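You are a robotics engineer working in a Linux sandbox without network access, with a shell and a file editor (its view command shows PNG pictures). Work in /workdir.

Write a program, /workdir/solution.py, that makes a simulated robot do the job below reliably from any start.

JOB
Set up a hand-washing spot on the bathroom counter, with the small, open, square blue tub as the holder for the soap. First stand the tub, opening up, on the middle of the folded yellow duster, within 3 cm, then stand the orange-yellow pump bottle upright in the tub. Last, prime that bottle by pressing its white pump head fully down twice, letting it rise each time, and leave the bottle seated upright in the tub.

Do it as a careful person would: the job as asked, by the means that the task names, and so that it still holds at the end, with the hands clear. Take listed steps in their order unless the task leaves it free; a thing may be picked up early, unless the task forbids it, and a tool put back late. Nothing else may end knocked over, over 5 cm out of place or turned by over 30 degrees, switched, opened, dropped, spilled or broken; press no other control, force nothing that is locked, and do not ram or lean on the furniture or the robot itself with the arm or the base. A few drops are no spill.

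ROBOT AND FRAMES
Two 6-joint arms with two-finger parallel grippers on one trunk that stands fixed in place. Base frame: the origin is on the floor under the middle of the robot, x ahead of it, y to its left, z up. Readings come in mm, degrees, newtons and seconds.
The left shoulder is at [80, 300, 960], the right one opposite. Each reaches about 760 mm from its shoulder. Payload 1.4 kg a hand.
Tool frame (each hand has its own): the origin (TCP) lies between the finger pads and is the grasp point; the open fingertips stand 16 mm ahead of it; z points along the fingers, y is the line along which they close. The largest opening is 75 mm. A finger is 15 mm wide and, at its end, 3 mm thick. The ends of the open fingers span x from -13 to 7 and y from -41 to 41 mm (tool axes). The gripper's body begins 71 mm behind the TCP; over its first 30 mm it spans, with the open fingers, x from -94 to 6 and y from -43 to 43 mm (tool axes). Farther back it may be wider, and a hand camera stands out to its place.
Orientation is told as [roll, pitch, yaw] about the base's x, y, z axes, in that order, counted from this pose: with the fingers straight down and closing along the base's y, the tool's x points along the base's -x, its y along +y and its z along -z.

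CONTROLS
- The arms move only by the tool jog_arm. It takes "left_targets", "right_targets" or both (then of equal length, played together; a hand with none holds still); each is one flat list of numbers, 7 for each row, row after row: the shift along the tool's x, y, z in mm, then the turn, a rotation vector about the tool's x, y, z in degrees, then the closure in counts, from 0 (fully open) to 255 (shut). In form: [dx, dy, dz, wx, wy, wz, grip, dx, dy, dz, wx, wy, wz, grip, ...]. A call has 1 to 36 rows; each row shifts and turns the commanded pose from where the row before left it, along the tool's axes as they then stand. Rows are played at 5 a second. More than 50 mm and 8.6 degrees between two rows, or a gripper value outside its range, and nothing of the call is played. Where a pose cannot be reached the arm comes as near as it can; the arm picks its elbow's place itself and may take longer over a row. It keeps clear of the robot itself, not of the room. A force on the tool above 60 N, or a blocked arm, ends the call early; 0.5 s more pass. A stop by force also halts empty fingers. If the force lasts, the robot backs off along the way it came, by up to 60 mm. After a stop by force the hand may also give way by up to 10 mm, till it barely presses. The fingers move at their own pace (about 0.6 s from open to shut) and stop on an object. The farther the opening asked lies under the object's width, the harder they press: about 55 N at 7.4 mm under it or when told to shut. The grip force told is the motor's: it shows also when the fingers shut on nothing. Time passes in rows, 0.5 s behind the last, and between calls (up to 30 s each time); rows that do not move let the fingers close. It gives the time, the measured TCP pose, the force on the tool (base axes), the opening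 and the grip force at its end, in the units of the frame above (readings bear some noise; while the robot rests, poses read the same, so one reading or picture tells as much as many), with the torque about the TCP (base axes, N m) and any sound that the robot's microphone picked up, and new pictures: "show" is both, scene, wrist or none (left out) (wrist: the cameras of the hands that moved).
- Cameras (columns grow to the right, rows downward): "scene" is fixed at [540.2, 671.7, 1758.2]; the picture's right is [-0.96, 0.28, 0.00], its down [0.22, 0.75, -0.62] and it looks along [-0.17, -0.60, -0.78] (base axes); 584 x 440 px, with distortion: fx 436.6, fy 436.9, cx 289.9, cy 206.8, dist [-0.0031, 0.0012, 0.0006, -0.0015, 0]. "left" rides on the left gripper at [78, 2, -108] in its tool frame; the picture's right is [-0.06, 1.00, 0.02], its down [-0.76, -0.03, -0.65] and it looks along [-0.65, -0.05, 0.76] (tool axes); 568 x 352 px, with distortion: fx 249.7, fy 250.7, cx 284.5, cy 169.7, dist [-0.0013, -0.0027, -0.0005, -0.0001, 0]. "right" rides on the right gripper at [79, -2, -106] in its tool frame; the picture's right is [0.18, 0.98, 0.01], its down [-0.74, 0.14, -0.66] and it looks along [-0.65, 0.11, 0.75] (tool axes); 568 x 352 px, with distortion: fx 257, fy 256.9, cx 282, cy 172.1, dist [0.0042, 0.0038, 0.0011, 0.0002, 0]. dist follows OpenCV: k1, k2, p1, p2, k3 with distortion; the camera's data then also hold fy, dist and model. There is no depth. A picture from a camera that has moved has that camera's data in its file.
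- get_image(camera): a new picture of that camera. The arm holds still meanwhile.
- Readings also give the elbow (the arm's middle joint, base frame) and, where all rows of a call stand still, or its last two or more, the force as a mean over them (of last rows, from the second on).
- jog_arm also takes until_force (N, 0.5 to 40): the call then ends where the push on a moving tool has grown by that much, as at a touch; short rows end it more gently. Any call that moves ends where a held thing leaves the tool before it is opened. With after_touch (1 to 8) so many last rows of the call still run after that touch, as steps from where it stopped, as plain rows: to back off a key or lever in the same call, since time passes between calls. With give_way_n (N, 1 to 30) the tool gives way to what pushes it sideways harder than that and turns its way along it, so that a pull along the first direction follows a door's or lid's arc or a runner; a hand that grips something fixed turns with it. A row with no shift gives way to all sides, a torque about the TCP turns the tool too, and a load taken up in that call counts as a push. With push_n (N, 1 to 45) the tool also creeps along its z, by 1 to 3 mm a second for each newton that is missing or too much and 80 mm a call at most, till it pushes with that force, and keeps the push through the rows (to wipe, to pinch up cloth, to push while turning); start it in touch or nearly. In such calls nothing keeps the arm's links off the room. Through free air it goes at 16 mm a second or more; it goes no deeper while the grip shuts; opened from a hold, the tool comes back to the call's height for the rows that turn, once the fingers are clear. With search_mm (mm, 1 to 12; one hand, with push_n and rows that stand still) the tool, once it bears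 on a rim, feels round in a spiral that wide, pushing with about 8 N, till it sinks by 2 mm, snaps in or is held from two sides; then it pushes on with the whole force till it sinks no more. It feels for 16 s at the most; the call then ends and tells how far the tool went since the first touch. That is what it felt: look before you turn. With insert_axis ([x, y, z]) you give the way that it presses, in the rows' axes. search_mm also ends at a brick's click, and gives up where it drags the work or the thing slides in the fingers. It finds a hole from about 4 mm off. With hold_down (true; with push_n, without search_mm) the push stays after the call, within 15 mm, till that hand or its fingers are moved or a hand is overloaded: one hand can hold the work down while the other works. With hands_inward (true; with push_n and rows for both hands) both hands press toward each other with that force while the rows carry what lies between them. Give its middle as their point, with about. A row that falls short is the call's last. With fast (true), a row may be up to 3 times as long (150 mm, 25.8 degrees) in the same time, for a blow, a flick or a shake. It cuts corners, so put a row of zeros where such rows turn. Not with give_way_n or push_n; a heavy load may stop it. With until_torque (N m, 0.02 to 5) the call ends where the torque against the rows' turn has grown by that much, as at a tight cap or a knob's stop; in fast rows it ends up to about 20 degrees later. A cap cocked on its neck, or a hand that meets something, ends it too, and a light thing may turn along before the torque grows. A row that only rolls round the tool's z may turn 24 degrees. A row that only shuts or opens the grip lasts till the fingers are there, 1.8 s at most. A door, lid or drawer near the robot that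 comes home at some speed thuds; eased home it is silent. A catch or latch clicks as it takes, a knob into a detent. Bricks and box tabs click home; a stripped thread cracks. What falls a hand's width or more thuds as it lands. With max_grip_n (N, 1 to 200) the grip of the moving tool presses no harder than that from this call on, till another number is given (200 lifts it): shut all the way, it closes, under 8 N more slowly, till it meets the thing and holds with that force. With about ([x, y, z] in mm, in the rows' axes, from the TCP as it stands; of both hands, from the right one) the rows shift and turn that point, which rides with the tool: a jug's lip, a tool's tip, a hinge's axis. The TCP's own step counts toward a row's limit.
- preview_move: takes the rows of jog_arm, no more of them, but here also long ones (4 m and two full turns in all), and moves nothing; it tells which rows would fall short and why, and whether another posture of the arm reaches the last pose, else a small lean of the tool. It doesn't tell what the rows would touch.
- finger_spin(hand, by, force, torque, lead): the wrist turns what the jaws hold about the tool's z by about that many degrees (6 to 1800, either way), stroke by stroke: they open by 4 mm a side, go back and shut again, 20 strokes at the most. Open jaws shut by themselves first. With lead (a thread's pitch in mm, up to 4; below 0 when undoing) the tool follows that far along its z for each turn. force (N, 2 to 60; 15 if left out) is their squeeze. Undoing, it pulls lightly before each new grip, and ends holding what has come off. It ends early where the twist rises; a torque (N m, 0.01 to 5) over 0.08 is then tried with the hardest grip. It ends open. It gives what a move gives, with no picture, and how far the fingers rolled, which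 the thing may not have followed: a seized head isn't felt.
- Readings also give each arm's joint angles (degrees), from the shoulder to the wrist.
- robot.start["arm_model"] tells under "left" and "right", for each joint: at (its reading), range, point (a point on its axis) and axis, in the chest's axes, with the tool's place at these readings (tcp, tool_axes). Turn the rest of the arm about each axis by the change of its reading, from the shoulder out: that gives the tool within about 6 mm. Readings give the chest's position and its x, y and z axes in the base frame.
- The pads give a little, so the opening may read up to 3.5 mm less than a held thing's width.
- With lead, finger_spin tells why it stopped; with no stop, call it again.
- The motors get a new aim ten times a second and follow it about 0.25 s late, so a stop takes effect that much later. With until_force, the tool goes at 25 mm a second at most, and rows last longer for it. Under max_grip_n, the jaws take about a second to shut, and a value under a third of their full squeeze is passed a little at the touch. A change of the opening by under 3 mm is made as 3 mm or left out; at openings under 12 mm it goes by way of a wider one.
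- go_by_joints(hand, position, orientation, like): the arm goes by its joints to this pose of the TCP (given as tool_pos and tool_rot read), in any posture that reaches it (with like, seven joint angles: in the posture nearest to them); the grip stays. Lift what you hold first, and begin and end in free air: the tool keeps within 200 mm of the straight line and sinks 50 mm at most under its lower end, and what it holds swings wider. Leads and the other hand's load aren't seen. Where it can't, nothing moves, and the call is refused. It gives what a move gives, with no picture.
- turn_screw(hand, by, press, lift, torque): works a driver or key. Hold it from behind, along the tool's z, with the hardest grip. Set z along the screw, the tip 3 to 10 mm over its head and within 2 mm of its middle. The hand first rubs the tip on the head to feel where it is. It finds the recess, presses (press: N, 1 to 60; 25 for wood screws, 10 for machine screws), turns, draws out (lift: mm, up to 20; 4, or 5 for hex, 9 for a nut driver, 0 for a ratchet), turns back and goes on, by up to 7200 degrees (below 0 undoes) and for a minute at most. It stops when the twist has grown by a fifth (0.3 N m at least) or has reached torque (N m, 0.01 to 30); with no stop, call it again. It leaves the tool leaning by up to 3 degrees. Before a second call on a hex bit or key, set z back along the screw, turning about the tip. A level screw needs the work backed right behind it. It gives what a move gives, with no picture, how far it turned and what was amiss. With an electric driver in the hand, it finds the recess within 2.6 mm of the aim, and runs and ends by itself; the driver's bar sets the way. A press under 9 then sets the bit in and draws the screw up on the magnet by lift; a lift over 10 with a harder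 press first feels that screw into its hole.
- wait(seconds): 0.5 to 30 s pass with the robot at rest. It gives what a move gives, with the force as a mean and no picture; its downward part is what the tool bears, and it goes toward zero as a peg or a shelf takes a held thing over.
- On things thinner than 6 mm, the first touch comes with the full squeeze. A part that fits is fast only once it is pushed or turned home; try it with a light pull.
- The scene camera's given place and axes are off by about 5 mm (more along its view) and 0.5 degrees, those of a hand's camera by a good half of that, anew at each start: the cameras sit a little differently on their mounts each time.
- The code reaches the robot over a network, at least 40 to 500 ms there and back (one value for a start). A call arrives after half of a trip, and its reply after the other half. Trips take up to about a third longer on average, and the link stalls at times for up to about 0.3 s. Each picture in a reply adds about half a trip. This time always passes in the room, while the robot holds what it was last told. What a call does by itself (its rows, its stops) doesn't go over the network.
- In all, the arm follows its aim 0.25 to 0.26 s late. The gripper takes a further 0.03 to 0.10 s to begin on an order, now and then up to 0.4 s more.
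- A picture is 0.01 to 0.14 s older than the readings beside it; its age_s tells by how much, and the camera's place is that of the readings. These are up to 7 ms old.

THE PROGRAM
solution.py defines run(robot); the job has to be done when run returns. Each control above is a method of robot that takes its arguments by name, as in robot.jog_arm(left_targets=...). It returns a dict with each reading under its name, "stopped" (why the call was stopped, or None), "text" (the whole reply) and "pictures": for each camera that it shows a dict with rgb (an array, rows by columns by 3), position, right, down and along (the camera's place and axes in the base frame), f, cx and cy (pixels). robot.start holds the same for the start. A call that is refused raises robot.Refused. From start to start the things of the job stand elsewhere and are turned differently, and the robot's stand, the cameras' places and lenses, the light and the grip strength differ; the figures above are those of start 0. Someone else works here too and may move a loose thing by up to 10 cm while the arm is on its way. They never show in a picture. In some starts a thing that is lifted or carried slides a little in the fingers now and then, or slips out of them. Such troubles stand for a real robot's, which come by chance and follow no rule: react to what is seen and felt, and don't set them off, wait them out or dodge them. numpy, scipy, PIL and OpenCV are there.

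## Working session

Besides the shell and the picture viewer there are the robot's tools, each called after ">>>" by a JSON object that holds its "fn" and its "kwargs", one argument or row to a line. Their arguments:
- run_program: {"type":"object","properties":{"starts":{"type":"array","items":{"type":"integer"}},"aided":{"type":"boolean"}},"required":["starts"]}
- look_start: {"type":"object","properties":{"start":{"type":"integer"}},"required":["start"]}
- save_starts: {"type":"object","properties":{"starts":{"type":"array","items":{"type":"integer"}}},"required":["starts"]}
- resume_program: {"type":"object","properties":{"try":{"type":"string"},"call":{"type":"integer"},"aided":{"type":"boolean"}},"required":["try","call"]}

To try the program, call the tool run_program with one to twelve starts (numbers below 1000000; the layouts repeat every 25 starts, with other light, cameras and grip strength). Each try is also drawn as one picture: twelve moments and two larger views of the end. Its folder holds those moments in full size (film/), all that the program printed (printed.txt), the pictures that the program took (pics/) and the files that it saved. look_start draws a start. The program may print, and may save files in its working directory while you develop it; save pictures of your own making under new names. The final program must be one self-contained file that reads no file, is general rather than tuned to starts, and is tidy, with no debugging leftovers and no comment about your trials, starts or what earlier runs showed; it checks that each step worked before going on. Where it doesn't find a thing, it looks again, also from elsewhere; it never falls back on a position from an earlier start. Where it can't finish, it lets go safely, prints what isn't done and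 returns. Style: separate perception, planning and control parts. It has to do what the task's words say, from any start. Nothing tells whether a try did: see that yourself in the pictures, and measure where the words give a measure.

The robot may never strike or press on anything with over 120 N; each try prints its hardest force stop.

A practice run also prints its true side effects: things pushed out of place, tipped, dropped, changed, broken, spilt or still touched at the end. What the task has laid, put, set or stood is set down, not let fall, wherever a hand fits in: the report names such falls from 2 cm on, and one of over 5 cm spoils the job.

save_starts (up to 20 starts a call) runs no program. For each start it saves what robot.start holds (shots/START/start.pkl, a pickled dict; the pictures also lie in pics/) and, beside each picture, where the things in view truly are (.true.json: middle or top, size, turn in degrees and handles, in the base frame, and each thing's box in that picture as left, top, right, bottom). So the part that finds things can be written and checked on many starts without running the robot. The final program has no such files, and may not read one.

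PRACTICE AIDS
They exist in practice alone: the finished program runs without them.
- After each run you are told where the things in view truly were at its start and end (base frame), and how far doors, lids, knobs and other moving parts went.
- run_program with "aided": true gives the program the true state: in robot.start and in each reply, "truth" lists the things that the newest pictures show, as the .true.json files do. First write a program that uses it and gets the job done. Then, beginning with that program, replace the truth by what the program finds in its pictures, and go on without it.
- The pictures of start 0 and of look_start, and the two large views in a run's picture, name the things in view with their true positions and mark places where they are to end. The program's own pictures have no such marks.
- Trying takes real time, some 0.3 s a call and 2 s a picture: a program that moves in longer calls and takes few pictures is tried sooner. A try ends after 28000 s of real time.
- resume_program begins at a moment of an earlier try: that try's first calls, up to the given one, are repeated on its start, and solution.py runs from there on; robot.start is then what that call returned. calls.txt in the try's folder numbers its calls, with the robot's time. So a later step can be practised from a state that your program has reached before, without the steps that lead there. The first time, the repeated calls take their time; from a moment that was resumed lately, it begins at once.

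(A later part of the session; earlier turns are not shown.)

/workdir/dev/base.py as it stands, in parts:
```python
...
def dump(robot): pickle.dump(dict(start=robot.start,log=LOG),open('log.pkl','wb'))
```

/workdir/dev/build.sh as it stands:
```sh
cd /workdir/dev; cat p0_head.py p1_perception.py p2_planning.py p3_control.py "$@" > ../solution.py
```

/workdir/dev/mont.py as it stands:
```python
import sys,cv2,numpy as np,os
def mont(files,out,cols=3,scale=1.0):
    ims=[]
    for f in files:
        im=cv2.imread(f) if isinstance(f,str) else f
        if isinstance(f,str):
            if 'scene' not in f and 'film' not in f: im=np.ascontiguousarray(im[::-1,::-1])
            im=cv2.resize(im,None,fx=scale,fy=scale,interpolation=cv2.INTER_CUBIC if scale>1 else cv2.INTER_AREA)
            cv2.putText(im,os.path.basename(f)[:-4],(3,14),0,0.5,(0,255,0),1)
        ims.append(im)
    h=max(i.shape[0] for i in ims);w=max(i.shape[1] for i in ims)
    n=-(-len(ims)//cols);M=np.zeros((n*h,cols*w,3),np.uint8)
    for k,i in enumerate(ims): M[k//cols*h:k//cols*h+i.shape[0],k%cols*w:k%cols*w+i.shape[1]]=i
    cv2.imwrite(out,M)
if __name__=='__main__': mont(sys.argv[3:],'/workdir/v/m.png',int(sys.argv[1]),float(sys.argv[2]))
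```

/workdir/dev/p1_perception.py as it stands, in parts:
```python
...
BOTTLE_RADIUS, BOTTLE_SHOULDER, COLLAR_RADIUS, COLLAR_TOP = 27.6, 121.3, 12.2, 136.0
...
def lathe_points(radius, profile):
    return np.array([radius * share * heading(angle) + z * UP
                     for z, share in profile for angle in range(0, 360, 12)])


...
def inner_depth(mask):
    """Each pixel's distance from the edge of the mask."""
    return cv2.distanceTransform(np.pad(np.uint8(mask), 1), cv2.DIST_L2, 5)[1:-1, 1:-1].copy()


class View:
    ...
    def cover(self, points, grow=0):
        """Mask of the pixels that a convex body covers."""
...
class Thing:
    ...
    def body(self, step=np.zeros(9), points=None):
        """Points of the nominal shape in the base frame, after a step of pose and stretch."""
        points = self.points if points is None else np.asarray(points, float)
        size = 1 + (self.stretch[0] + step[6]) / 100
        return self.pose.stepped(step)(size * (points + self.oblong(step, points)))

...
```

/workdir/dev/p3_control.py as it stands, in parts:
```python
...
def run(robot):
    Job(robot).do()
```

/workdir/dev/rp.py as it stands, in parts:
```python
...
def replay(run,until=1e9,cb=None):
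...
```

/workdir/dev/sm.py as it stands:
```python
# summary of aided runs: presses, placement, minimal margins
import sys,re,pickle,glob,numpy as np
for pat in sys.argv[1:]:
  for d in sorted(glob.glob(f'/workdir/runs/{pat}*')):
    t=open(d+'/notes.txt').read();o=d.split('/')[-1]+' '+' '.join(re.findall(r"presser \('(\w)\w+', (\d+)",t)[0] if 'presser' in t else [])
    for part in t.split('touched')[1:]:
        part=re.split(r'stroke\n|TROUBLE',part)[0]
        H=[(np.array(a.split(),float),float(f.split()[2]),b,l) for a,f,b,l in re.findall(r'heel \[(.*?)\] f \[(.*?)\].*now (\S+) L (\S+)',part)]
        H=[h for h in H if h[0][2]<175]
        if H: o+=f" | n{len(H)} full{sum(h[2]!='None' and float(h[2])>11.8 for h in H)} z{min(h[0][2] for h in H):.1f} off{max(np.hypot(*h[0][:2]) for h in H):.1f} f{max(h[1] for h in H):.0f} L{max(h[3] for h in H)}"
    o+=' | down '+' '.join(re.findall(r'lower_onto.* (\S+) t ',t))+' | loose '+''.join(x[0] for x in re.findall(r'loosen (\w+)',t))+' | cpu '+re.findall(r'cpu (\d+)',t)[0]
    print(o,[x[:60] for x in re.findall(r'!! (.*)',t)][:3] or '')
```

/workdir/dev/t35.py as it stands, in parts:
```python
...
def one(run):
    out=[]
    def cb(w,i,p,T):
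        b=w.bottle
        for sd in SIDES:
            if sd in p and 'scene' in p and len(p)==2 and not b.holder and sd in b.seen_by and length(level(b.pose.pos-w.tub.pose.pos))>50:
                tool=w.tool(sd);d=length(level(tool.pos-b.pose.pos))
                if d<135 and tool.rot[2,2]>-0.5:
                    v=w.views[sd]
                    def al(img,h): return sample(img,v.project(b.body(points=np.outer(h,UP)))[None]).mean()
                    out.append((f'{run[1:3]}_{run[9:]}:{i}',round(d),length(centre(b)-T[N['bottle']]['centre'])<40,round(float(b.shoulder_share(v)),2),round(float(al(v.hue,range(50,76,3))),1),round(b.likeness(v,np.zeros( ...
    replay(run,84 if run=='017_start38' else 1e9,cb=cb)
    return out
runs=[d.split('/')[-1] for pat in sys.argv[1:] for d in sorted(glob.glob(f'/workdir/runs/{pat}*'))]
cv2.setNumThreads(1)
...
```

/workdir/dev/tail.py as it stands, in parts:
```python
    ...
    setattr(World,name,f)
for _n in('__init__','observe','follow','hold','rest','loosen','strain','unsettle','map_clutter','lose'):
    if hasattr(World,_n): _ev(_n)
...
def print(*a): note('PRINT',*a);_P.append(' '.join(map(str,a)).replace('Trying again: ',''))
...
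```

View /workdir/v/m.png

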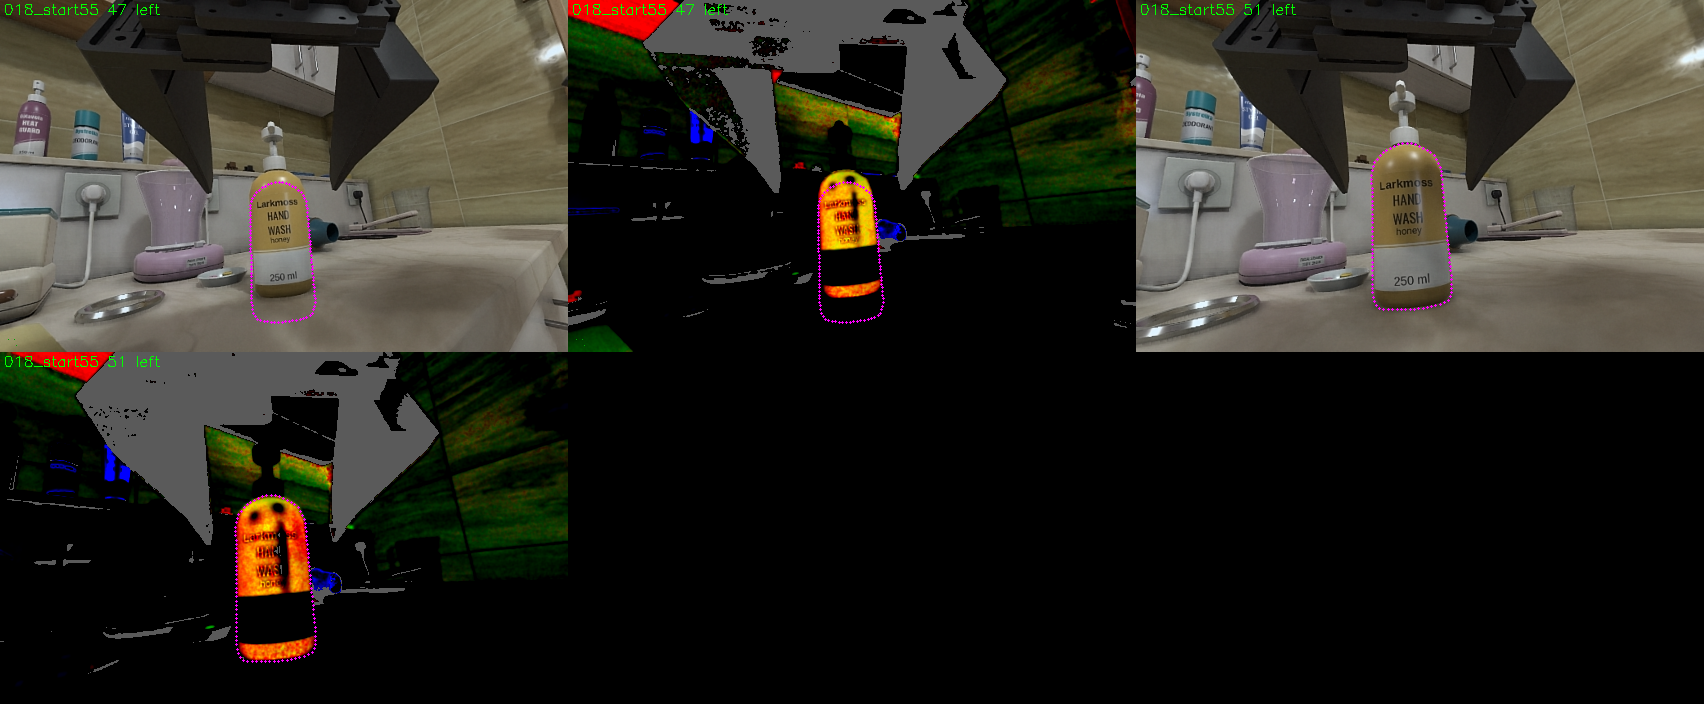

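```bash
cd /workdir/dev; cat > t36.py <<'E'
from rp import *
import glob
from multiprocessing import Pool
def one(run):
    out=[]
    def cb(w,i,p,T):
        for cam in p:
            v=w.views[cam];row={}
            for t in (w.bottle,w.duster,w.tub):
                pts=t.body() if t is not w.bottle else t.body(points=lathe_points(BOTTLE_RADIUS*.9,((55,1),(108,.9))))
                m=(inner_depth(v.cover(pts))>2)&(v.robot<0.3)&(v.tint>0.3)
                if t is w.duster: m&=(v.cover(w.tub.body(),4)+v.cover(w.bottle.body(),4))==0
                if t is w.tub: m&=v.cover(w.bottle.body(),4)==0
                else: m&=np.abs(v.hue)<70
                if m.sum()>120: row[t.name[0]]=(np.percentile(v.hue[m],(20,50,80)).round(),round(float(np.median(v.tint[m])),2))
            out.append((f'{run[1:3]}_{run[9:]}',i,cam[0],row))
    replay(run,68 if run=='017_start38' else 1e9,cb=cb)
    return out
runs=[d.split('/')[-1] for pat in sys.argv[1:] for d in sorted(glob.glob(f'/workdir/runs/{pat}*'))]
cv2.setNumThreads(1)
with Pool(2) as p: R=sum(p.map(one,runs,1),[])
pickle.dump(R,open('hues.pkl','wb'))
for k,f in(('b',1),('d',-1)):
    best={}
    for r in R:
        if k in r[3]:
            key=(r[0],r[2]);v=f*r[3][k][0][1]
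            if key not in best or v<best[key][0]: best[key]=(v,r)
    print(k);[print('  ',r[0],r[1],r[2],{x:r[3][x] for x in r[3] if x!='t'}) for v,r in sorted(best.values(),key=lambda x:x[0])[:12]]
E
OMP_NUM_THREADS=1 python t36.py 016 017 018 020
```

```text
b
   18_62 8 l {'b': (array([ 9., 10., 12.]), 0.53), 'd': (array([6., 7., 9.]), 0.73)}
   20_76 197 l {'b': (array([14., 14., 16.]), 0.52), 'd': (array([4., 4., 6.]), 0.59)}
   20_76 5 r {'b': (array([13., 14., 15.]), 0.63), 'd': (array([3., 3., 5.]), 0.39)}
   17_52 54 l {'b': (array([14., 15., 18.]), 0.49)}
   18_55 90 l {'b': (array([14., 15., 17.]), 0.48), 'd': (array([4., 5., 6.]), 0.66)}
   16_29 0 s {'b': (array([15., 16., 18.]), 0.62), 'd': (array([7., 7., 8.]), 0.78)}
   16_30 25 r {'b': (array([15., 16., 17.]), 0.59), 'd': (array([3., 6., 7.]), 0.92)}
   18_58 90 l {'b': (array([16., 16., 19.]), 0.65), 'd': (array([ 6.,  7., 10.]), 0.86)}
   18_60 148 l {'b': (array([16., 16., 18.]), 0.69)}
   18_62 5 r {'b': (array([15., 16., 20.]), 0.62), 'd': (array([5., 6., 9.]), 0.36)}
   16_35 208 l {'b': (array([17., 17., 18.]), 0.61), 'd': (array([ 9., 10., 13.]), 0.73)}
   16_35 15 r {'b': (array([16., 17., 19.]), 0.69), 'd': (array([10., 10., 13.]), 0.36)}
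d
   16_61 106 l {'b': (array([22., 22., 24.]), 0.52), 'd': (array([14., 20., 21.]), 0.33)}
   17_33 29 l {'d': (array([17., 20., 23.]), 0.44)}
   17_61 119 l {'b': (array([22., 23., 24.]), 0.52), 'd': (array([14., 20., 21.]), 0.32)}
   18_54 54 l {'b': (array([21., 22., 24.]), 0.45), 'd': (array([18., 20., 22.]), 0.32)}
   18_61 115 l {'b': (array([22., 22., 24.]), 0.52), 'd': (array([13., 19., 20.]), 0.33)}
   16_30 88 l {'b': (array([21., 23., 24.]), 0.4), 'd': (array([15., 18., 20.]), 0.33)}
   18_60 93 s {'b': (array([25., 27., 28.]), 0.47), 'd': (array([16., 18., 19.]), 0.55)}
   16_35 65 r {'d': (array([14., 17., 18.]), 0.58)}
   16_28 79 l {'b': (array([19., 21., 22.]), 0.48), 'd': (array([15., 16., 17.]), 0.33)}
   16_35 132 s {'b': (array([25., 27., 29.]), 0.49), 'd': (array([13., 16., 18.]), 0.57)}
   17_50 62 r {'b': (array([27., 28., 31.]), 0.46), 'd': (array([13., 16., 21.]), 0.36)}
   18_60 8 r {'b': (array([17., 19., 20.]), 0.7), 'd': (array([14., 16., 20.]), 0.65)}
```

```bash
cd /workdir/dev; sed -i "s/'strain','unsettle',/'strain','unsettle','forget',/" tail.py; sh build.sh tail.py; python -c "import ast;ast.parse(open('/workdir/solution.py').read())"
```

```text
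(no output)
```

>>> {"fn": "run_program", "kwargs": {
  "starts": [79,80,81,82,83,84,85,86,87,88,89,100],
  "aided": true
}}

```text
start 79: the program ran to its end; ended at 137 s after 141 calls; force stops 0; side effects: none; picture: runs/023_start79/film.png
truly, at the start (base frame, mm): detergent cup middle [506.0, -136.0, 908.0], turned -7.0 degrees; folded duster middle [495.0, 153.0, 891.0]; hand wash pump bottle middle [490.0, -37.0, 949.0], turned 57.0 degrees; washer cup top [506.0, -136.0, 885.0], turned -7.0 degrees; hand wash pump bottle pump middle [494.0, -40.0, 1045.0], slid to -0.0 (shut 0.0, open 12.0); spectacles middle [670.0, 245.0, 902.0], turned -92.0 degrees; rinsing cup middle [664.0, -173.0, 919.0], turned -2.0 degrees; dental retainer middle [686.0, 390.0, 886.0], turned -2.0 degrees; pill dish middle [643.0, -56.0, 886.0], turned 39.0 degrees; counter top right drawer middle [592.0, -553.0, 712.0], slid to 0.0 (shut 0.0, open 391.0); silver bangle middle [679.0, 99.0, 885.0], turned -2.0 degrees; ultrasonic cleaner start button middle [725.0, 197.0, 928.0], slid to -0.0 (shut 0.0, open 3.0); counter left door middle [439.0, 233.0, 469.0], turned to 0.0 degrees (shut 0.0, open 105.0)
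truly, at the end (base frame, mm): detergent cup middle [499.0, 155.0, 921.0], turned 27.0 degrees; folded duster middle [495.0, 153.0, 890.0]; hand wash pump bottle middle [500.0, 158.0, 965.0], turned 72.0 degrees; washer cup top [499.0, 154.0, 897.0], turned 27.0 degrees; hand wash pump bottle pump middle [506.0, 157.0, 1061.0], slid to -0.0 (shut 0.0, open 12.0)
truly, parts that move: hand wash pump bottle pump slides from 0 (shut) to 12 (open) mm: -0 at the start, -0 to 12 on the way, -0 at the end; counter top right drawer slides from 0 (shut) to 391 (open) mm: 0 at the start, 0 to 0 on the way, 0 at the end; ultrasonic cleaner start button slides from 0 (shut) to 3 (open) mm: -0 at the start, -0 to -0 on the way, -0 at the end; counter left door turns from 0 (shut) to 105 (open) degrees: 0 at the start, 0 to 0 on the way, 0 at the end; facial steamer switch slides from 0 (shut) to 12 (open) mm: 0 at the start, 0 to 0 on the way, 0 at the end; ultrasonic cleaner lid turns from 0 (shut) to 98 (open) degrees: -0 at the start, -0 to -0 on the way, -0 at the end
Done. x1

start 80: the program ran to its end; ended at 194 s after 212 calls; force stops 0; side effects: none; picture: runs/023_start80/film.png
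truly, at the start (base frame, mm): detergent cup middle [473.0, -182.0, 906.0], turned -43.0 degrees; folded duster middle [438.0, 273.0, 888.0]; hand wash pump bottle middle [507.0, 22.0, 946.0], turned -126.0 degrees; hand wash pump bottle pump middle [502.0, 25.0, 1042.0], slid to -0.0 (shut 0.0, open 12.0); silver bangle middle [604.0, 144.0, 882.0], turned -46.0 degrees; spectacles middle [633.0, 284.0, 899.0], turned -91.0 degrees; pill dish middle [612.0, 41.0, 884.0], turned -11.0 degrees; dental retainer middle [642.0, 447.0, 883.0], turned 1.0 degrees; ultrasonic cleaner start button middle [693.0, 257.0, 925.0], slid to -0.0 (shut 0.0, open 3.0); counter top right drawer middle [605.0, -500.0, 709.0], slid to 0.0 (shut 0.0, open 391.0); rinsing cup middle [682.0, -96.0, 916.0], turned -41.0 degrees; counter left door middle [405.0, 276.0, 466.0], turned to 0.0 degrees (shut 0.0, open 105.0)
truly, at the end (base frame, mm): detergent cup middle [443.0, 272.0, 918.0], turned -3.0 degrees; folded duster middle [438.0, 273.0, 886.0]; hand wash pump bottle middle [442.0, 268.0, 963.0], turned -116.0 degrees; washer cup top [443.0, 272.0, 895.0], turned -3.0 degrees; hand wash pump bottle pump middle [437.0, 270.0, 1058.0], slid to -0.0 (shut 0.0, open 12.0); spectacles middle [633.0, 284.0, 899.0], turned -91.0 degrees; dental retainer middle [642.0, 447.0, 883.0], turned 1.0 degrees; silver bangle middle [604.0, 144.0, 882.0], turned -46.0 degrees; bath brush middle [277.0, -766.0, 1358.0], turned -179.0 degrees
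truly, parts that move: hand wash pump bottle pump slides from 0 (shut) to 12 (open) mm: -0 at the start, -0 to 12 on the way, -0 at the end; ultrasonic cleaner start button slides from 0 (shut) to 3 (open) mm: -0 at the start, -0 to -0 on the way, -0 at the end; counter top right drawer slides from 0 (shut) to 391 (open) mm: 0 at the start, 0 to 0 on the way, 0 at the end; counter left door turns from 0 (shut) to 105 (open) degrees: 0 at the start, 0 to 0 on the way, 0 at the end; hair dryer switch slides from 0 (shut) to 18 (open) mm: 0 at the start, 0 to 0 on the way, 0 at the end; facial steamer switch slides from 0 (shut) to 12 (open) mm: 0 at the start, 0 to 0 on the way, 0 at the end; straightener jaw turns from 0 (shut) to 10 (open) degrees: -0 at the start, -0 to -0 on the way, -0 at the end; counter right door turns from 0 (shut) to 105 (open) degrees: 0 at the start, 0 to 0 on the way, 0 at the end
that is not the bottle x1 / Done. x1

start 81: the program ran to its end; ended at 129 s after 137 calls; force stops 0; side effects: none; picture: runs/023_start81/film.png
truly, at the start (base frame, mm): detergent cup middle [471.0, -132.0, 913.0], turned -97.0 degrees; folded duster middle [459.0, 220.0, 895.0]; hand wash pump bottle middle [583.0, 35.0, 953.0], turned 158.0 degrees; washer cup top [471.0, -132.0, 889.0], turned -97.0 degrees; hand wash pump bottle pump middle [585.0, 40.0, 1049.0], slid to -0.0 (shut 0.0, open 12.0); spectacles middle [614.0, 316.0, 906.0], turned -97.0 degrees; rinsing cup middle [638.0, -38.0, 923.0], turned 35.0 degrees; silver bangle middle [663.0, 172.0, 889.0], turned 10.0 degrees; counter top right drawer middle [685.0, -490.0, 716.0], slid to 0.0 (shut 0.0, open 391.0); ultrasonic cleaner start button middle [702.0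, 272.0, 932.0], slid to -0.0 (shut 0.0, open 3.0); tablet middle [648.0, 76.0, 891.0], turned -135.0 degrees; tablet middle [669.0, 91.0, 891.0], turned -27.0 degrees; pill dish middle [663.0, 80.0, 891.0], turned -27.0 degrees; hair dryer middle [797.0, -249.0, 923.0], turned -83.0 degrees; counter left door middle [414.0, 264.0, 473.0], turned to 0.0 degrees (shut 0.0, open 105.0); tablet middle [670.0, 67.0, 891.0], turned 81.0 degrees
truly, at the end (base frame, mm): detergent cup middle [461.0, 219.0, 925.0], turned -102.0 degrees; folded duster middle [459.0, 220.0, 894.0]; hand wash pump bottle middle [460.0, 214.0, 970.0], turned 153.0 degrees; washer cup top [461.0, 219.0, 902.0], turned -102.0 degrees; hand wash pump bottle pump middle [462.0, 219.0, 1065.0], slid to -0.0 (shut 0.0, open 12.0); spectacles middle [614.0, 316.0, 906.0], turned -97.0 degrees; dental retainer middle [634.0, 456.0, 890.0], turned 7.0 degrees; toothbrush middle [597.0, 617.0, 894.0], turned -85.0 degrees
truly, parts that move: hand wash pump bottle pump slides from 0 (shut) to 12 (open) mm: -0 at the start, -0 to 12 on the way, -0 at the end; counter top right drawer slides from 0 (shut) to 391 (open) mm: 0 at the start, 0 to 0 on the way, 0 at the end; ultrasonic cleaner start button slides from 0 (shut) to 3 (open) mm: -0 at the start, -0 to -0 on the way, -0 at the end; counter left door turns from 0 (shut) to 105 (open) degrees: 0 at the start, 0 to 0 on the way, 0 at the end; facial steamer switch slides from 0 (shut) to 12 (open) mm: 0 at the start, 0 to 0 on the way, 0 at the end; ultrasonic cleaner lid turns from 0 (shut) to 98 (open) degrees: -0 at the start, -0 to -0 on the way, -0 at the end; ultraviolet steriliser start button slides from 0 (shut) to 3 (open) mm: -0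 at the start, -0 to -0 on the way, -0 at the end
Done. x1

start 82: the program ran to its end; ended at 206 s after 152 calls; force stops 0; side effects: none; picture: runs/023_start82/film.png
truly, at the start (base frame, mm): detergent cup middle [460.0, -195.0, 906.0], turned 72.0 degrees; folded duster middle [475.0, 95.0, 888.0]; hand wash pump bottle middle [539.0, -107.0, 946.0], turned 146.0 degrees; hand wash pump bottle pump middle [542.0, -103.0, 1042.0], slid to -0.0 (shut 0.0, open 12.0); spectacles middle [630.0, 187.0, 899.0], turned -63.0 degrees; tablet middle [619.0, -84.0, 884.0], turned -128.0 degrees; dental retainer middle [693.0, 314.0, 883.0], turned -4.0 degrees; pill dish middle [634.0, -79.0, 884.0], turned -20.0 degrees; tablet middle [643.0, -90.0, 884.0], turned 88.0 degrees; rinsing cup middle [690.0, -188.0, 916.0], turned -33.0 degrees; tablet middle [638.0, -67.0, 884.0], turned -20.0 degrees; toothbrush middle [682.0, 480.0, 884.0], turned -96.0 degrees
truly, at the end (base frame, mm): detergent cup middle [477.0, 93.0, 918.0], turned 133.0 degrees; folded duster middle [475.0, 95.0, 886.0]; hand wash pump bottle middle [475.0, 95.0, 962.0], turned 170.0 degrees; washer cup top [477.0, 93.0, 894.0], turned 133.0 degrees; hand wash pump bottle pump middle [476.0, 101.0, 1058.0], slid to -0.0 (shut 0.0, open 12.0)
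truly, parts that move: hand wash pump bottle pump slides from 0 (shut) to 12 (open) mm: -0 at the start, -0 to 12 on the way, -0 at the end; facial steamer switch slides from 0 (shut) to 12 (open) mm: 0 at the start, 0 to 0 on the way, 0 at the end; ultrasonic cleaner start button slides from 0 (shut) to 3 (open) mm: -0 at the start, -0 to -0 on the way, -0 at the end; ultrasonic cleaner lid turns from 0 (shut) to 98 (open) degrees: -0 at the start, -0 to -0 on the way, -0 at the end
Done. x1

start 83: the program ran to its end; ended at 121 s after 127 calls; force stops 0; side effects: none; picture: runs/023_start83/film.png
truly, at the start (base frame, mm): detergent cup middle [489.0, -173.0, 912.0], turned -117.0 degrees; folded duster middle [450.0, 245.0, 895.0]; hand wash pump bottle middle [527.0, 37.0, 953.0], turned -131.0 degrees; washer cup top [489.0, -173.0, 889.0], turned -117.0 degrees; hand wash pump bottle pump middle [523.0, 41.0, 1049.0], slid to -0.0 (shut 0.0, open 12.0); spectacles middle [630.0, 285.0, 906.0], turned -89.0 degrees; silver bangle middle [619.0, 149.0, 889.0], turned 0.0 degrees; rinsing cup middle [586.0, -90.0, 923.0], turned 24.0 degrees; tablet middle [595.0, 18.0, 891.0], turned -133.0 degrees; dental retainer middle [638.0, 430.0, 890.0], turned 1.0 degrees; tablet middle [616.0, 34.0, 891.0], turned -25.0 degrees; pill dish middle [610.0, 22.0, 890.0], turned -25.0 degrees; ultrasonic cleaner start button middle [688.0, 241.0, 932.0], slid to -0.0 (shut 0.0, open 3.0); tablet middle [618.0, 9.0, 891.0], turned 83.0 degrees; counter top right drawer middle [596.0, -516.0, 716.0], slid to 0.0 (shut 0.0, open 391.0); counter left door middle [400.0, 261.0, 473.0], turned to 0.0 degrees (shut 0.0, open 105.0)
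truly, at the end (base frame, mm): detergent cup middle [450.0, 245.0, 925.0], turned -98.0 degrees; folded duster middle [450.0, 245.0, 893.0]; hand wash pump bottle middle [451.0, 244.0, 969.0], turned -120.0 degrees; washer cup top [450.0, 245.0, 901.0], turned -98.0 degrees; hand wash pump bottle pump middle [447.0, 246.0, 1065.0], slid to -0.0 (shut 0.0, open 12.0); spectacles middle [630.0, 285.0, 906.0], turned -89.0 degrees; dental retainer middle [638.0, 430.0, 890.0], turned 1.0 degrees; toothbrush middle [620.0, 594.0, 891.0], turned -91.0 degrees
truly, parts that move: hand wash pump bottle pump slides from 0 (shut) to 12 (open) mm: -0 at the start, -0 to 12 on the way, -0 at the end; ultrasonic cleaner start button slides from 0 (shut) to 3 (open) mm: -0 at the start, -0 to -0 on the way, -0 at the end; counter top right drawer slides from 0 (shut) to 391 (open) mm: 0 at the start, 0 to 0 on the way, 0 at the end; counter left door turns from 0 (shut) to 105 (open) degrees: 0 at the start, 0 to 0 on the way, 0 at the end; facial steamer switch slides from 0 (shut) to 12 (open) mm: 0 at the start, 0 to 0 on the way, 0 at the end; hair dryer switch slides from 0 (shut) to 18 (open) mm: 0 at the start, 0 to 0 on the way, 0 at the end; ultrasonic cleaner lid turns from 0 (shut) to 98 (open) degrees: -0 at the start, -0 to -0 on the way, -0 at the end; ultraviolet steriliser start button slides from 0 (shut) to 3 (open) mm: -0 at the start, -0 to -0 on the way, -0 at the end
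Done. x1

start 84: the program ran to its end; ended at 237 s after 192 calls; force stops 0; side effects: none; picture: runs/023_start84/film.png
truly, at the start (base frame, mm): detergent cup middle [550.0, -159.0, 915.0], turned -120.0 degrees; folded duster middle [472.0, 324.0, 897.0]; hand wash pump bottle middle [536.0, 66.0, 955.0], turned -124.0 degrees; hand wash pump bottle pump middle [531.0, 69.0, 1051.0], slid to -0.0 (shut 0.0, open 12.0); spectacles middle [648.0, 320.0, 908.0], turned -86.0 degrees; silver bangle middle [656.0, 177.0, 891.0], turned 9.0 degrees; tablet middle [608.0, 51.0, 893.0], turned -144.0 degrees; pill dish middle [623.0, 52.0, 893.0], turned -36.0 degrees; tablet middle [631.0, 62.0, 893.0], turned -36.0 degrees; tablet middle [628.0, 38.0, 893.0], turned 72.0 degrees; dental retainer middle [648.0, 466.0, 892.0], turned 4.0 degrees; ultrasonic cleaner start button middle [708.0, 279.0, 934.0], slid to -0.0 (shut 0.0, open 3.0); counter top right drawer middle [655.0, -481.0, 718.0], slid to 0.0 (shut 0.0, open 391.0); counter left door middle [420.0, 284.0, 475.0], turned to 0.0 degrees (shut 0.0, open 105.0)
truly, at the end (base frame, mm): detergent cup middle [476.0, 323.0, 927.0], turned 3.0 degrees; folded duster middle [472.0, 324.0, 895.0]; hand wash pump bottle middle [477.0, 323.0, 971.0], turned -95.0 degrees; washer cup top [476.0, 323.0, 903.0], turned 3.0 degrees; hand wash pump bottle pump middle [472.0, 324.0, 1067.0], slid to -0.0 (shut 0.0, open 12.0); spectacles middle [648.0, 320.0, 908.0], turned -86.0 degrees; dental retainer middle [648.0, 466.0, 892.0], turned 4.0 degrees
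truly, parts that move: hand wash pump bottle pump slides from 0 (shut) to 12 (open) mm: -0 at the start, -0 to 12 on the way, -0 at the end; ultrasonic cleaner start button slides from 0 (shut) to 3 (open) mm: -0 at the start, -0 to -0 on the way, -0 at the end; counter top right drawer slides from 0 (shut) to 391 (open) mm: 0 at the start, 0 to 0 on the way, 0 at the end; counter left door turns from 0 (shut) to 105 (open) degrees: 0 at the start, 0 to 0 on the way, 0 at the end; facial steamer switch slides from 0 (shut) to 12 (open) mm: 0 at the start, 0 to 0 on the way, 0 at the end; hair dryer switch slides from 0 (shut) to 18 (open) mm: 0 at the start, 0 to 0 on the way, 0 at the end; counter right door turns from 0 (shut) to 105 (open) degrees: 0 at the start, 0 to 0 on the way, 0 at the end; ultrasonic cleaner lid turns from 0 (shut) to 98 (open) degrees: -0 at the start, -0 to -0 on the way, -0 at the end
Done. x1

start 85: the program ran to its end; ended at 178 s after 169 calls; force stops 0; side effects: none; picture: runs/023_start85/film.png
truly, at the start (base frame, mm): detergent cup middle [499.0, -349.0, 903.0], turned -80.0 degrees; folded duster middle [536.0, 175.0, 885.0]; hand wash pump bottle middle [564.0, -73.0, 944.0], turned -57.0 degrees; washer cup top [499.0, -349.0, 880.0], turned -80.0 degrees; hand wash pump bottle pump middle [560.0, -76.0, 1039.0], slid to -0.0 (shut 0.0, open 12.0); dental retainer middle [693.0, 297.0, 880.0], turned -44.0 degrees; spectacles middle [717.0, 133.0, 896.0], turned -97.0 degrees; counter top right drawer middle [575.0, -656.0, 707.0], slid to 0.0 (shut 0.0, open 391.0); toothbrush middle [746.0, 442.0, 883.0], turned -99.0 degrees; toothbrush middle [780.0, 448.0, 883.0], turned -95.0 degrees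; silver bangle middle [669.0, -17.0, 880.0], turned -56.0 degrees; ultraviolet steriliser start button middle [817.0, 347.0, 908.0], slid to -0.0 (shut 0.0, open 3.0); ultrasonic cleaner start button middle [768.0, 81.0, 923.0], slid to -0.0 (shut 0.0, open 3.0)
truly, at the end (base frame, mm): detergent cup middle [530.0, 179.0, 915.0], turned -15.0 degrees; folded duster middle [536.0, 175.0, 884.0]; hand wash pump bottle middle [529.0, 176.0, 960.0], turned -35.0 degrees; washer cup top [530.0, 179.0, 892.0], turned -15.0 degrees; hand wash pump bottle pump middle [526.0, 172.0, 1056.0], slid to -0.0 (shut 0.0, open 12.0)
truly, parts that move: hand wash pump bottle pump slides from 0 (shut) to 12 (open) mm: -0 at the start, -0 to 12 on the way, -0 at the end; counter top right drawer slides from 0 (shut) to 391 (open) mm: 0 at the start, 0 to 0 on the way, 0 at the end; ultraviolet steriliser start button slides from 0 (shut) to 3 (open) mm: -0 at the start, -0 to -0 on the way, -0 at the end; ultrasonic cleaner start button slides from 0 (shut) to 3 (open) mm: -0 at the start, -0 to -0 on the way, -0 at the end; facial steamer switch slides from 0 (shut) to 12 (open) mm: 0 at the start, 0 to 0 on the way, 0 at the end; straightener jaw turns from 0 (shut) to 10 (open) degrees: -0 at the start, -0 to -0 on the way, -0 at the end; hair dryer switch slides from 0 (shut) to 18 (open) mm: 0 at the start, 0 to 0 on the way, 0 at the end; ultrasonic cleaner lid turns from 0 (shut) to 98 (open) degrees: -0 at the start, -0 to -0 on the way, -0 at the end
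Done. x1

start 86: the program ran to its end; ended at 199 s after 183 calls; force stops 0; side effects: none; picture: runs/023_start86/film.png
truly, at the start (base frame, mm): detergent cup middle [481.0, -303.0, 905.0], turned -8.0 degrees; folded duster middle [573.0, 282.0, 888.0]; hand wash pump bottle middle [602.0, 25.0, 946.0], turned -131.0 degrees; hand wash pump bottle pump middle [598.0, 29.0, 1042.0], slid to -0.0 (shut 0.0, open 12.0); spectacles middle [706.0, 207.0, 899.0], turned -97.0 degrees; dental retainer middle [748.0, 357.0, 882.0], turned 0.0 degrees; rinsing cup middle [671.0, -173.0, 915.0], turned 47.0 degrees; silver bangle middle [704.0, 61.0, 882.0], turned -7.0 degrees; ultrasonic cleaner start button middle [757.0, 156.0, 925.0], slid to -0.0 (shut 0.0, open 3.0); tablet middle [635.0, -75.0, 884.0], turned 46.0 degrees; pill dish middle [644.0, -84.0, 883.0], turned 46.0 degrees; toothbrush middle [733.0, 516.0, 885.0], turned -99.0 degrees; tablet middle [658.0, -81.0, 884.0], turned 154.0 degrees; counter top right drawer middle [569.0, -582.0, 709.0], slid to 0.0 (shut 0.0, open 391.0); ultraviolet steriliser start button middle [805.0, 422.0, 910.0], slid to -0.0 (shut 0.0, open 3.0); toothbrush middle [767.0, 522.0, 885.0], turned -95.0 degrees
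truly, at the end (base frame, mm): detergent cup middle [558.0, 282.0, 918.0], turned 88.0 degrees; folded duster middle [573.0, 282.0, 886.0]; hand wash pump bottle middle [558.0, 283.0, 962.0], turned -106.0 degrees; washer cup top [558.0, 282.0, 894.0], turned 88.0 degrees; hand wash pump bottle pump middle [552.0, 285.0, 1058.0], slid to -0.0 (shut 0.0, open 12.0)
truly, parts that move: hand wash pump bottle pump slides from 0 (shut) to 12 (open) mm: -0 at the start, -0 to 12 on the way, -0 at the end; ultrasonic cleaner start button slides from 0 (shut) to 3 (open) mm: -0 at the start, -0 to -0 on the way, -0 at the end; counter top right drawer slides from 0 (shut) to 391 (open) mm: 0 at the start, 0 to 0 on the way, 0 at the end; ultraviolet steriliser start button slides from 0 (shut) to 3 (open) mm: -0 at the start, -0 to -0 on the way, -0 at the end; straightener jaw turns from 0 (shut) to 10 (open) degrees: -0 at the start, -0 to -0 on the way, -0 at the end; facial steamer switch slides from 0 (shut) to 12 (open) mm: 0 at the start, 0 to 0 on the way, 0 at the end; hair dryer switch slides from 0 (shut) to 18 (open) mm: 0 at the start, 0 to 0 on the way, 0 at the end; ultrasonic cleaner lid turns from 0 (shut) to 98 (open) degrees: -0 at the start, -0 to -0 on the way, -0 at the end
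Done. x1

start 87: the program ran to its end; ended at 227 s after 190 calls; force stops 0; side effects: none; picture: runs/023_start87/film.png
truly, at the start (base frame, mm): detergent cup middle [452.0, -262.0, 906.0], turned 176.0 degrees; folded duster middle [472.0, 234.0, 888.0]; hand wash pump bottle middle [553.0, 48.0, 947.0], turned 39.0 degrees; washer cup top [452.0, -262.0, 883.0], turned 176.0 degrees; hand wash pump bottle pump middle [556.0, 44.0, 1042.0], slid to -0.0 (shut 0.0, open 12.0); spectacles middle [635.0, 293.0, 899.0], turned -89.0 degrees; dental retainer middle [678.0, 425.0, 883.0], turned -2.0 degrees; counter top right drawer middle [586.0, -518.0, 710.0], slid to 0.0 (shut 0.0, open 391.0); silver bangle middle [672.0, 134.0, 883.0], turned -2.0 degrees; tablet middle [628.0, 32.0, 884.0], turned 54.0 degrees; ultrasonic cleaner start button middle [718.0, 233.0, 926.0], slid to -0.0 (shut 0.0, open 3.0); pill dish middle [639.0, 25.0, 884.0], turned 54.0 degrees; tablet middle [652.0, 29.0, 884.0], turned 162.0 degrees; counter left door middle [432.0, 268.0, 466.0], turned to 0.0 degrees (shut 0.0, open 105.0); tablet middle [640.0, 9.0, 884.0], turned -54.0 degrees; rinsing cup middle [701.0, -102.0, 916.0], turned -50.0 degrees
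truly, at the end (base frame, mm): detergent cup middle [471.0, 232.0, 918.0], turned -99.0 degrees; folded duster middle [472.0, 234.0, 887.0]; hand wash pump bottle middle [470.0, 231.0, 963.0], turned 46.0 degrees; washer cup top [471.0, 232.0, 895.0], turned -99.0 degrees; hand wash pump bottle pump middle [474.0, 227.0, 1058.0], slid to -0.0 (shut 0.0, open 12.0); spectacles middle [635.0, 293.0, 899.0], turned -89.0 degrees
truly, parts that move: hand wash pump bottle pump slides from 0 (shut) to 12 (open) mm: -0 at the start, -0 to 12 on the way, -0 at the end; counter top right drawer slides from 0 (shut) to 391 (open) mm: 0 at the start, 0 to 0 on the way, 0 at the end; ultrasonic cleaner start button slides from 0 (shut) to 3 (open) mm: -0 at the start, -0 to -0 on the way, -0 at the end; counter left door turns from 0 (shut) to 105 (open) degrees: 0 at the start, 0 to 0 on the way, 0 at the end; straightener jaw turns from 0 (shut) to 10 (open) degrees: -0 at the start, -0 to -0 on the way, -0 at the end; hair dryer switch slides from 0 (shut) to 18 (open) mm: 0 at the start, 0 to 0 on the way, 0 at the end; facial steamer switch slides from 0 (shut) to 12 (open) mm: 0 at the start, 0 to 0 on the way, 0 at the end; ultrasonic cleaner lid turns from 0 (shut) to 98 (open) degrees: -0 at the start, -0 to -0 on the way, -0 at the end
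Done. x1

start 88: the program ran to its end; ended at 143 s after 155 calls; force stops 0; side effects: none; picture: runs/023_start88/film.png
truly, at the start (base frame, mm): detergent cup middle [473.0, -136.0, 911.0], turned -170.0 degrees; folded duster middle [499.0, 179.0, 893.0]; hand wash pump bottle middle [491.0, 33.0, 952.0], turned -134.0 degrees; washer cup top [473.0, -136.0, 888.0], turned -170.0 degrees; hand wash pump bottle pump middle [487.0, 37.0, 1047.0], slid to -0.0 (shut 0.0, open 12.0); spectacles middle [648.0, 271.0, 904.0], turned -82.0 degrees; rinsing cup middle [595.0, -89.0, 921.0], turned 61.0 degrees; dental retainer middle [663.0, 427.0, 888.0], turned 1.0 degrees; ultrasonic cleaner start button middle [712.0, 237.0, 931.0], slid to -0.0 (shut 0.0, open 3.0); silver bangle middle [691.0, 135.0, 888.0], turned 1.0 degrees; counter top right drawer middle [620.0, -519.0, 715.0], slid to 0.0 (shut 0.0, open 391.0); counter left door middle [425.0, 258.0, 471.0], turned to 0.0 degrees (shut 0.0, open 105.0); tablet middle [629.0, 5.0, 890.0], turned -124.0 degrees; tablet middle [647.0, 24.0, 890.0], turned -16.0 degrees; pill dish middle [644.0, 12.0, 889.0], turned -16.0 degrees; toothbrush middle [642.0, 591.0, 892.0], turned -91.0 degrees
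truly, at the end (base frame, mm): detergent cup middle [500.0, 178.0, 923.0], turned -104.0 degrees; folded duster middle [499.0, 179.0, 892.0]; hand wash pump bottle middle [495.0, 182.0, 968.0], turned -123.0 degrees; washer cup top [500.0, 178.0, 900.0], turned -104.0 degrees; hand wash pump bottle pump middle [490.0, 186.0, 1063.0], slid to -0.0 (shut 0.0, open 12.0); spectacles middle [648.0, 271.0, 904.0], turned -82.0 degrees; dental retainer middle [663.0, 427.0, 888.0], turned 1.0 degrees
truly, parts that move: hand wash pump bottle pump slides from 0 (shut) to 12 (open) mm: -0 at the start, -0 to 12 on the way, -0 at the end; ultrasonic cleaner start button slides from 0 (shut) to 3 (open) mm: -0 at the start, -0 to -0 on the way, -0 at the end; counter top right drawer slides from 0 (shut) to 391 (open) mm: 0 at the start, 0 to 0 on the way, 0 at the end; counter left door turns from 0 (shut) to 105 (open) degrees: 0 at the start, 0 to 0 on the way, 0 at the end; facial steamer switch slides from 0 (shut) to 12 (open) mm: 0 at the start, 0 to 0 on the way, 0 at the end; ultrasonic cleaner lid turns from 0 (shut) to 98 (open) degrees: -0 at the start, -0 to -0 on the way, -0 at the end
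Done. x1

start 89: the program ran to its end; ended at 281 s after 241 calls; force stops 0; side effects: none; picture: runs/023_start89/film.png
truly, at the start (base frame, mm): detergent cup middle [546.0, -213.0, 904.0], turned 168.0 degrees; folded duster middle [442.0, 311.0, 886.0]; hand wash pump bottle middle [550.0, 49.0, 944.0], turned -109.0 degrees; hand wash pump bottle pump middle [545.0, 50.0, 1040.0], slid to -0.0 (shut 0.0, open 12.0); spectacles middle [631.0, 288.0, 897.0], turned -89.0 degrees; dental retainer middle [602.0, 451.0, 881.0], turned 30.0 degrees; rinsing cup middle [578.0, -37.0, 914.0], turned -36.0 degrees; silver bangle middle [649.0, 143.0, 880.0], turned 1.0 degrees; ultrasonic cleaner start button middle [689.0, 244.0, 923.0], slid to -0.0 (shut 0.0, open 3.0); counter top right drawer middle [598.0, -513.0, 707.0], slid to 0.0 (shut 0.0, open 391.0); tablet middle [642.0, 54.0, 882.0], turned 1.0 degrees; tablet middle [631.0, 31.0, 882.0], turned -107.0 degrees; pill dish middle [642.0, 41.0, 882.0], turned 1.0 degrees; counter left door middle [401.0, 263.0, 464.0], turned to 0.0 degrees (shut 0.0, open 105.0); toothbrush middle [618.0, 597.0, 884.0], turned -91.0 degrees; tablet middle [654.0, 33.0, 882.0], turned 109.0 degrees
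truly, at the end (base frame, mm): detergent cup middle [445.0, 311.0, 916.0], turned -88.0 degrees; folded duster middle [442.0, 311.0, 884.0]; hand wash pump bottle middle [448.0, 312.0, 960.0], turned -81.0 degrees; washer cup top [445.0, 311.0, 892.0], turned -88.0 degrees; hand wash pump bottle pump middle [443.0, 312.0, 1056.0], slid to -0.0 (shut 0.0, open 12.0); dental retainer middle [602.0, 451.0, 881.0], turned 30.0 degrees; spectacles middle [631.0, 288.0, 897.0], turned -89.0 degrees; toothbrush middle [618.0, 597.0, 884.0], turned -91.0 degrees
truly, parts that move: hand wash pump bottle pump slides from 0 (shut) to 12 (open) mm: -0 at the start, -0 to 12 on the way, -0 at the end; ultrasonic cleaner start button slides from 0 (shut) to 3 (open) mm: -0 at the start, -0 to -0 on the way, -0 at the end; counter top right drawer slides from 0 (shut) to 391 (open) mm: 0 at the start, 0 to 0 on the way, 0 at the end; counter left door turns from 0 (shut) to 105 (open) degrees: 0 at the start, 0 to 0 on the way, 0 at the end; facial steamer switch slides from 0 (shut) to 12 (open) mm: 0 at the start, 0 to 0 on the way, 0 at the end; straightener jaw turns from 0 (shut) to 10 (open) degrees: -0 at the start, -0 to -0 on the way, -0 at the end; hair dryer switch slides from 0 (shut) to 18 (open) mm: 0 at the start, 0 to 0 on the way, 0 at the end; ultrasonic cleaner lid turns from 0 (shut) to 98 (open) degrees: -0 at the start, -0 to -0 on the way, -0 at the end
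the tub is not where it was x1 / Done. x1

start 100: the program ran to its end; ended at 228 s after 184 calls; force stops 0; side effects: none; picture: runs/023_start100/film.png
truly, at the start (base frame, mm): detergent cup middle [473.0, -276.0, 906.0], turned 122.0 degrees; folded duster middle [488.0, 288.0, 888.0]; hand wash pump bottle middle [537.0, 19.0, 946.0], turned -59.0 degrees; hand wash pump bottle pump middle [532.0, 16.0, 1042.0], slid to -0.0 (shut 0.0, open 12.0); spectacles middle [657.0, 226.0, 899.0], turned -107.0 degrees; dental retainer middle [666.0, 403.0, 883.0], turned -12.0 degrees; counter top right drawer middle [579.0, -560.0, 709.0], slid to 0.0 (shut 0.0, open 391.0); pill dish middle [622.0, -13.0, 884.0], turned -15.0 degrees; rinsing cup middle [706.0, -135.0, 916.0], turned -50.0 degrees; tablet middle [625.0, -1.0, 884.0], turned -15.0 degrees; silver bangle middle [690.0, 89.0, 882.0], turned -4.0 degrees; ultrasonic cleaner start button middle [739.0, 186.0, 925.0], slid to -0.0 (shut 0.0, open 3.0)
truly, at the end (base frame, mm): detergent cup middle [489.0, 287.0, 918.0], turned 179.0 degrees; folded duster middle [487.0, 288.0, 886.0]; hand wash pump bottle middle [485.0, 286.0, 962.0], turned -30.0 degrees; washer cup top [489.0, 287.0, 894.0], turned 179.0 degrees; hand wash pump bottle pump middle [482.0, 281.0, 1058.0], slid to -0.0 (shut 0.0, open 12.0); dental retainer middle [666.0, 403.0, 883.0], turned -12.0 degrees; spectacles middle [657.0, 226.0, 899.0], turned -107.0 degrees
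truly, parts that move: hand wash pump bottle pump slides from 0 (shut) to 12 (open) mm: -0 at the start, -0 to 12 on the way, -0 at the end; counter top right drawer slides from 0 (shut) to 391 (open) mm: 0 at the start, 0 to 0 on the way, 0 at the end; ultrasonic cleaner start button slides from 0 (shut) to 3 (open) mm: -0 at the start, -0 to -0 on the way, -0 at the end; straightener jaw turns from 0 (shut) to 10 (open) degrees: -0 at the start, -0 to -0 on the way, -0 at the end; facial steamer switch slides from 0 (shut) to 12 (open) mm: 0 at the start, 0 to 0 on the way, 0 at the end; hair dryer switch slides from 0 (shut) to 18 (open) mm: 0 at the start, 0 to 0 on the way, 0 at the end; counter right door turns from 0 (shut) to 105 (open) degrees: 0 at the start, 0 to 0 on the way, 0 at the end; ultrasonic cleaner lid turns from 0 (shut) to 98 (open) degrees: -0 at the start, -0 to -0 on the way, -0 at the end
Done. x1
```

```bash
cd /workdir/dev && python sm.py 023 && wc -l p*.py tail.py && ls /workdir/runs | tail -20
```

```text
023_start100 l 30 | n8 full2 z158.6 off4.9 f37 L2 | n8 full2 z158.7 off3.0 f37 L1 | down -1.6 0.0 -1.9 | loose  | cpu 8 
023_start79 l 36 | n4 full3 z159.3 off2.1 f18 L1 | n4 full3 z159.3 off1.1 f17 L2 | down -0.8 -0.4 | loose  | cpu 6 
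023_start80 l 30 | n8 full2 z159.1 off2.1 f34 L2 | n8 full2 z159.2 off1.6 f35 L1 | down 0.5 -3.2 -1.0 | loose b | cpu 10 
023_start81 l 30 | n7 full3 z157.4 off1.4 f32 L2 | n7 full3 z157.9 off2.6 f31 L1 | down -0.5 -1.2 | loose  | cpu 6 
023_start82 l 33 | n9 full2 z159.0 off0.9 f38 L1 | n9 full2 z159.1 off2.0 f36 L1 | down -1.7 0.2 | loose  | cpu 6 
023_start83 l 30 | n4 full3 z157.9 off1.4 f18 L2 | n4 full3 z158.1 off1.8 f19 L1 | down 1.8 -1.6 | loose  | cpu 5 
023_start84 l 30 | n10 full2 z158.6 off1.8 f42 L2 | n10 full2 z157.9 off2.2 f43 L2 | down 3.1 -0.6 -3.5 | loose t | cpu 9 
023_start85 l 36 | n7 full2 z157.7 off1.8 f28 L2 | n7 full2 z157.9 off4.3 f32 L1 | down 0.9 0.7 -4.4 | loose  | cpu 10 
023_start86 l 42 | n6 full2 z159.4 off1.8 f26 L1 | n6 full2 z158.9 off2.5 f27 L1 | down -1.7 -0.4 -1.8 | loose  | cpu 8 
023_start87 l 30 | n9 full2 z157.5 off2.5 f40 L2 | n9 full2 z157.3 off3.5 f37 L1 | down 2.0 -0.7 -2.5 | loose  | cpu 8 
023_start88 l 30 | n9 full1 z157.9 off1.6 f39 L2 | n9 full1 z158.1 off4.5 f40 L1 | down -0.0 -1.8 | loose  | cpu 7 
023_start89 l 30 | n10 full2 z158.8 off2.2 f43 L2 | n10 full2 z158.7 off2.9 f41 L2 | down -1.0 1.1 -0.0 -2.6 | loose t | cpu 10 
   114 p0_head.py
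   559 p1_old.py
   637 p1_perception.py
   582 p1_v1.py
   586 p1_v2.py
   377 p2_planning.py
   370 p2_v2.py
   438 p3_control.py
   432 p3_v2.py
    74 tail.py
  4169 total
020_start59
020_start64
020_start75
020_start76
020_start77
020_start78
021_start59
022_start38
023_start100
023_start79
023_start80
023_start81
023_start82
023_start83
023_start84
023_start85
023_start86
023_start87
023_start88
023_start89
```

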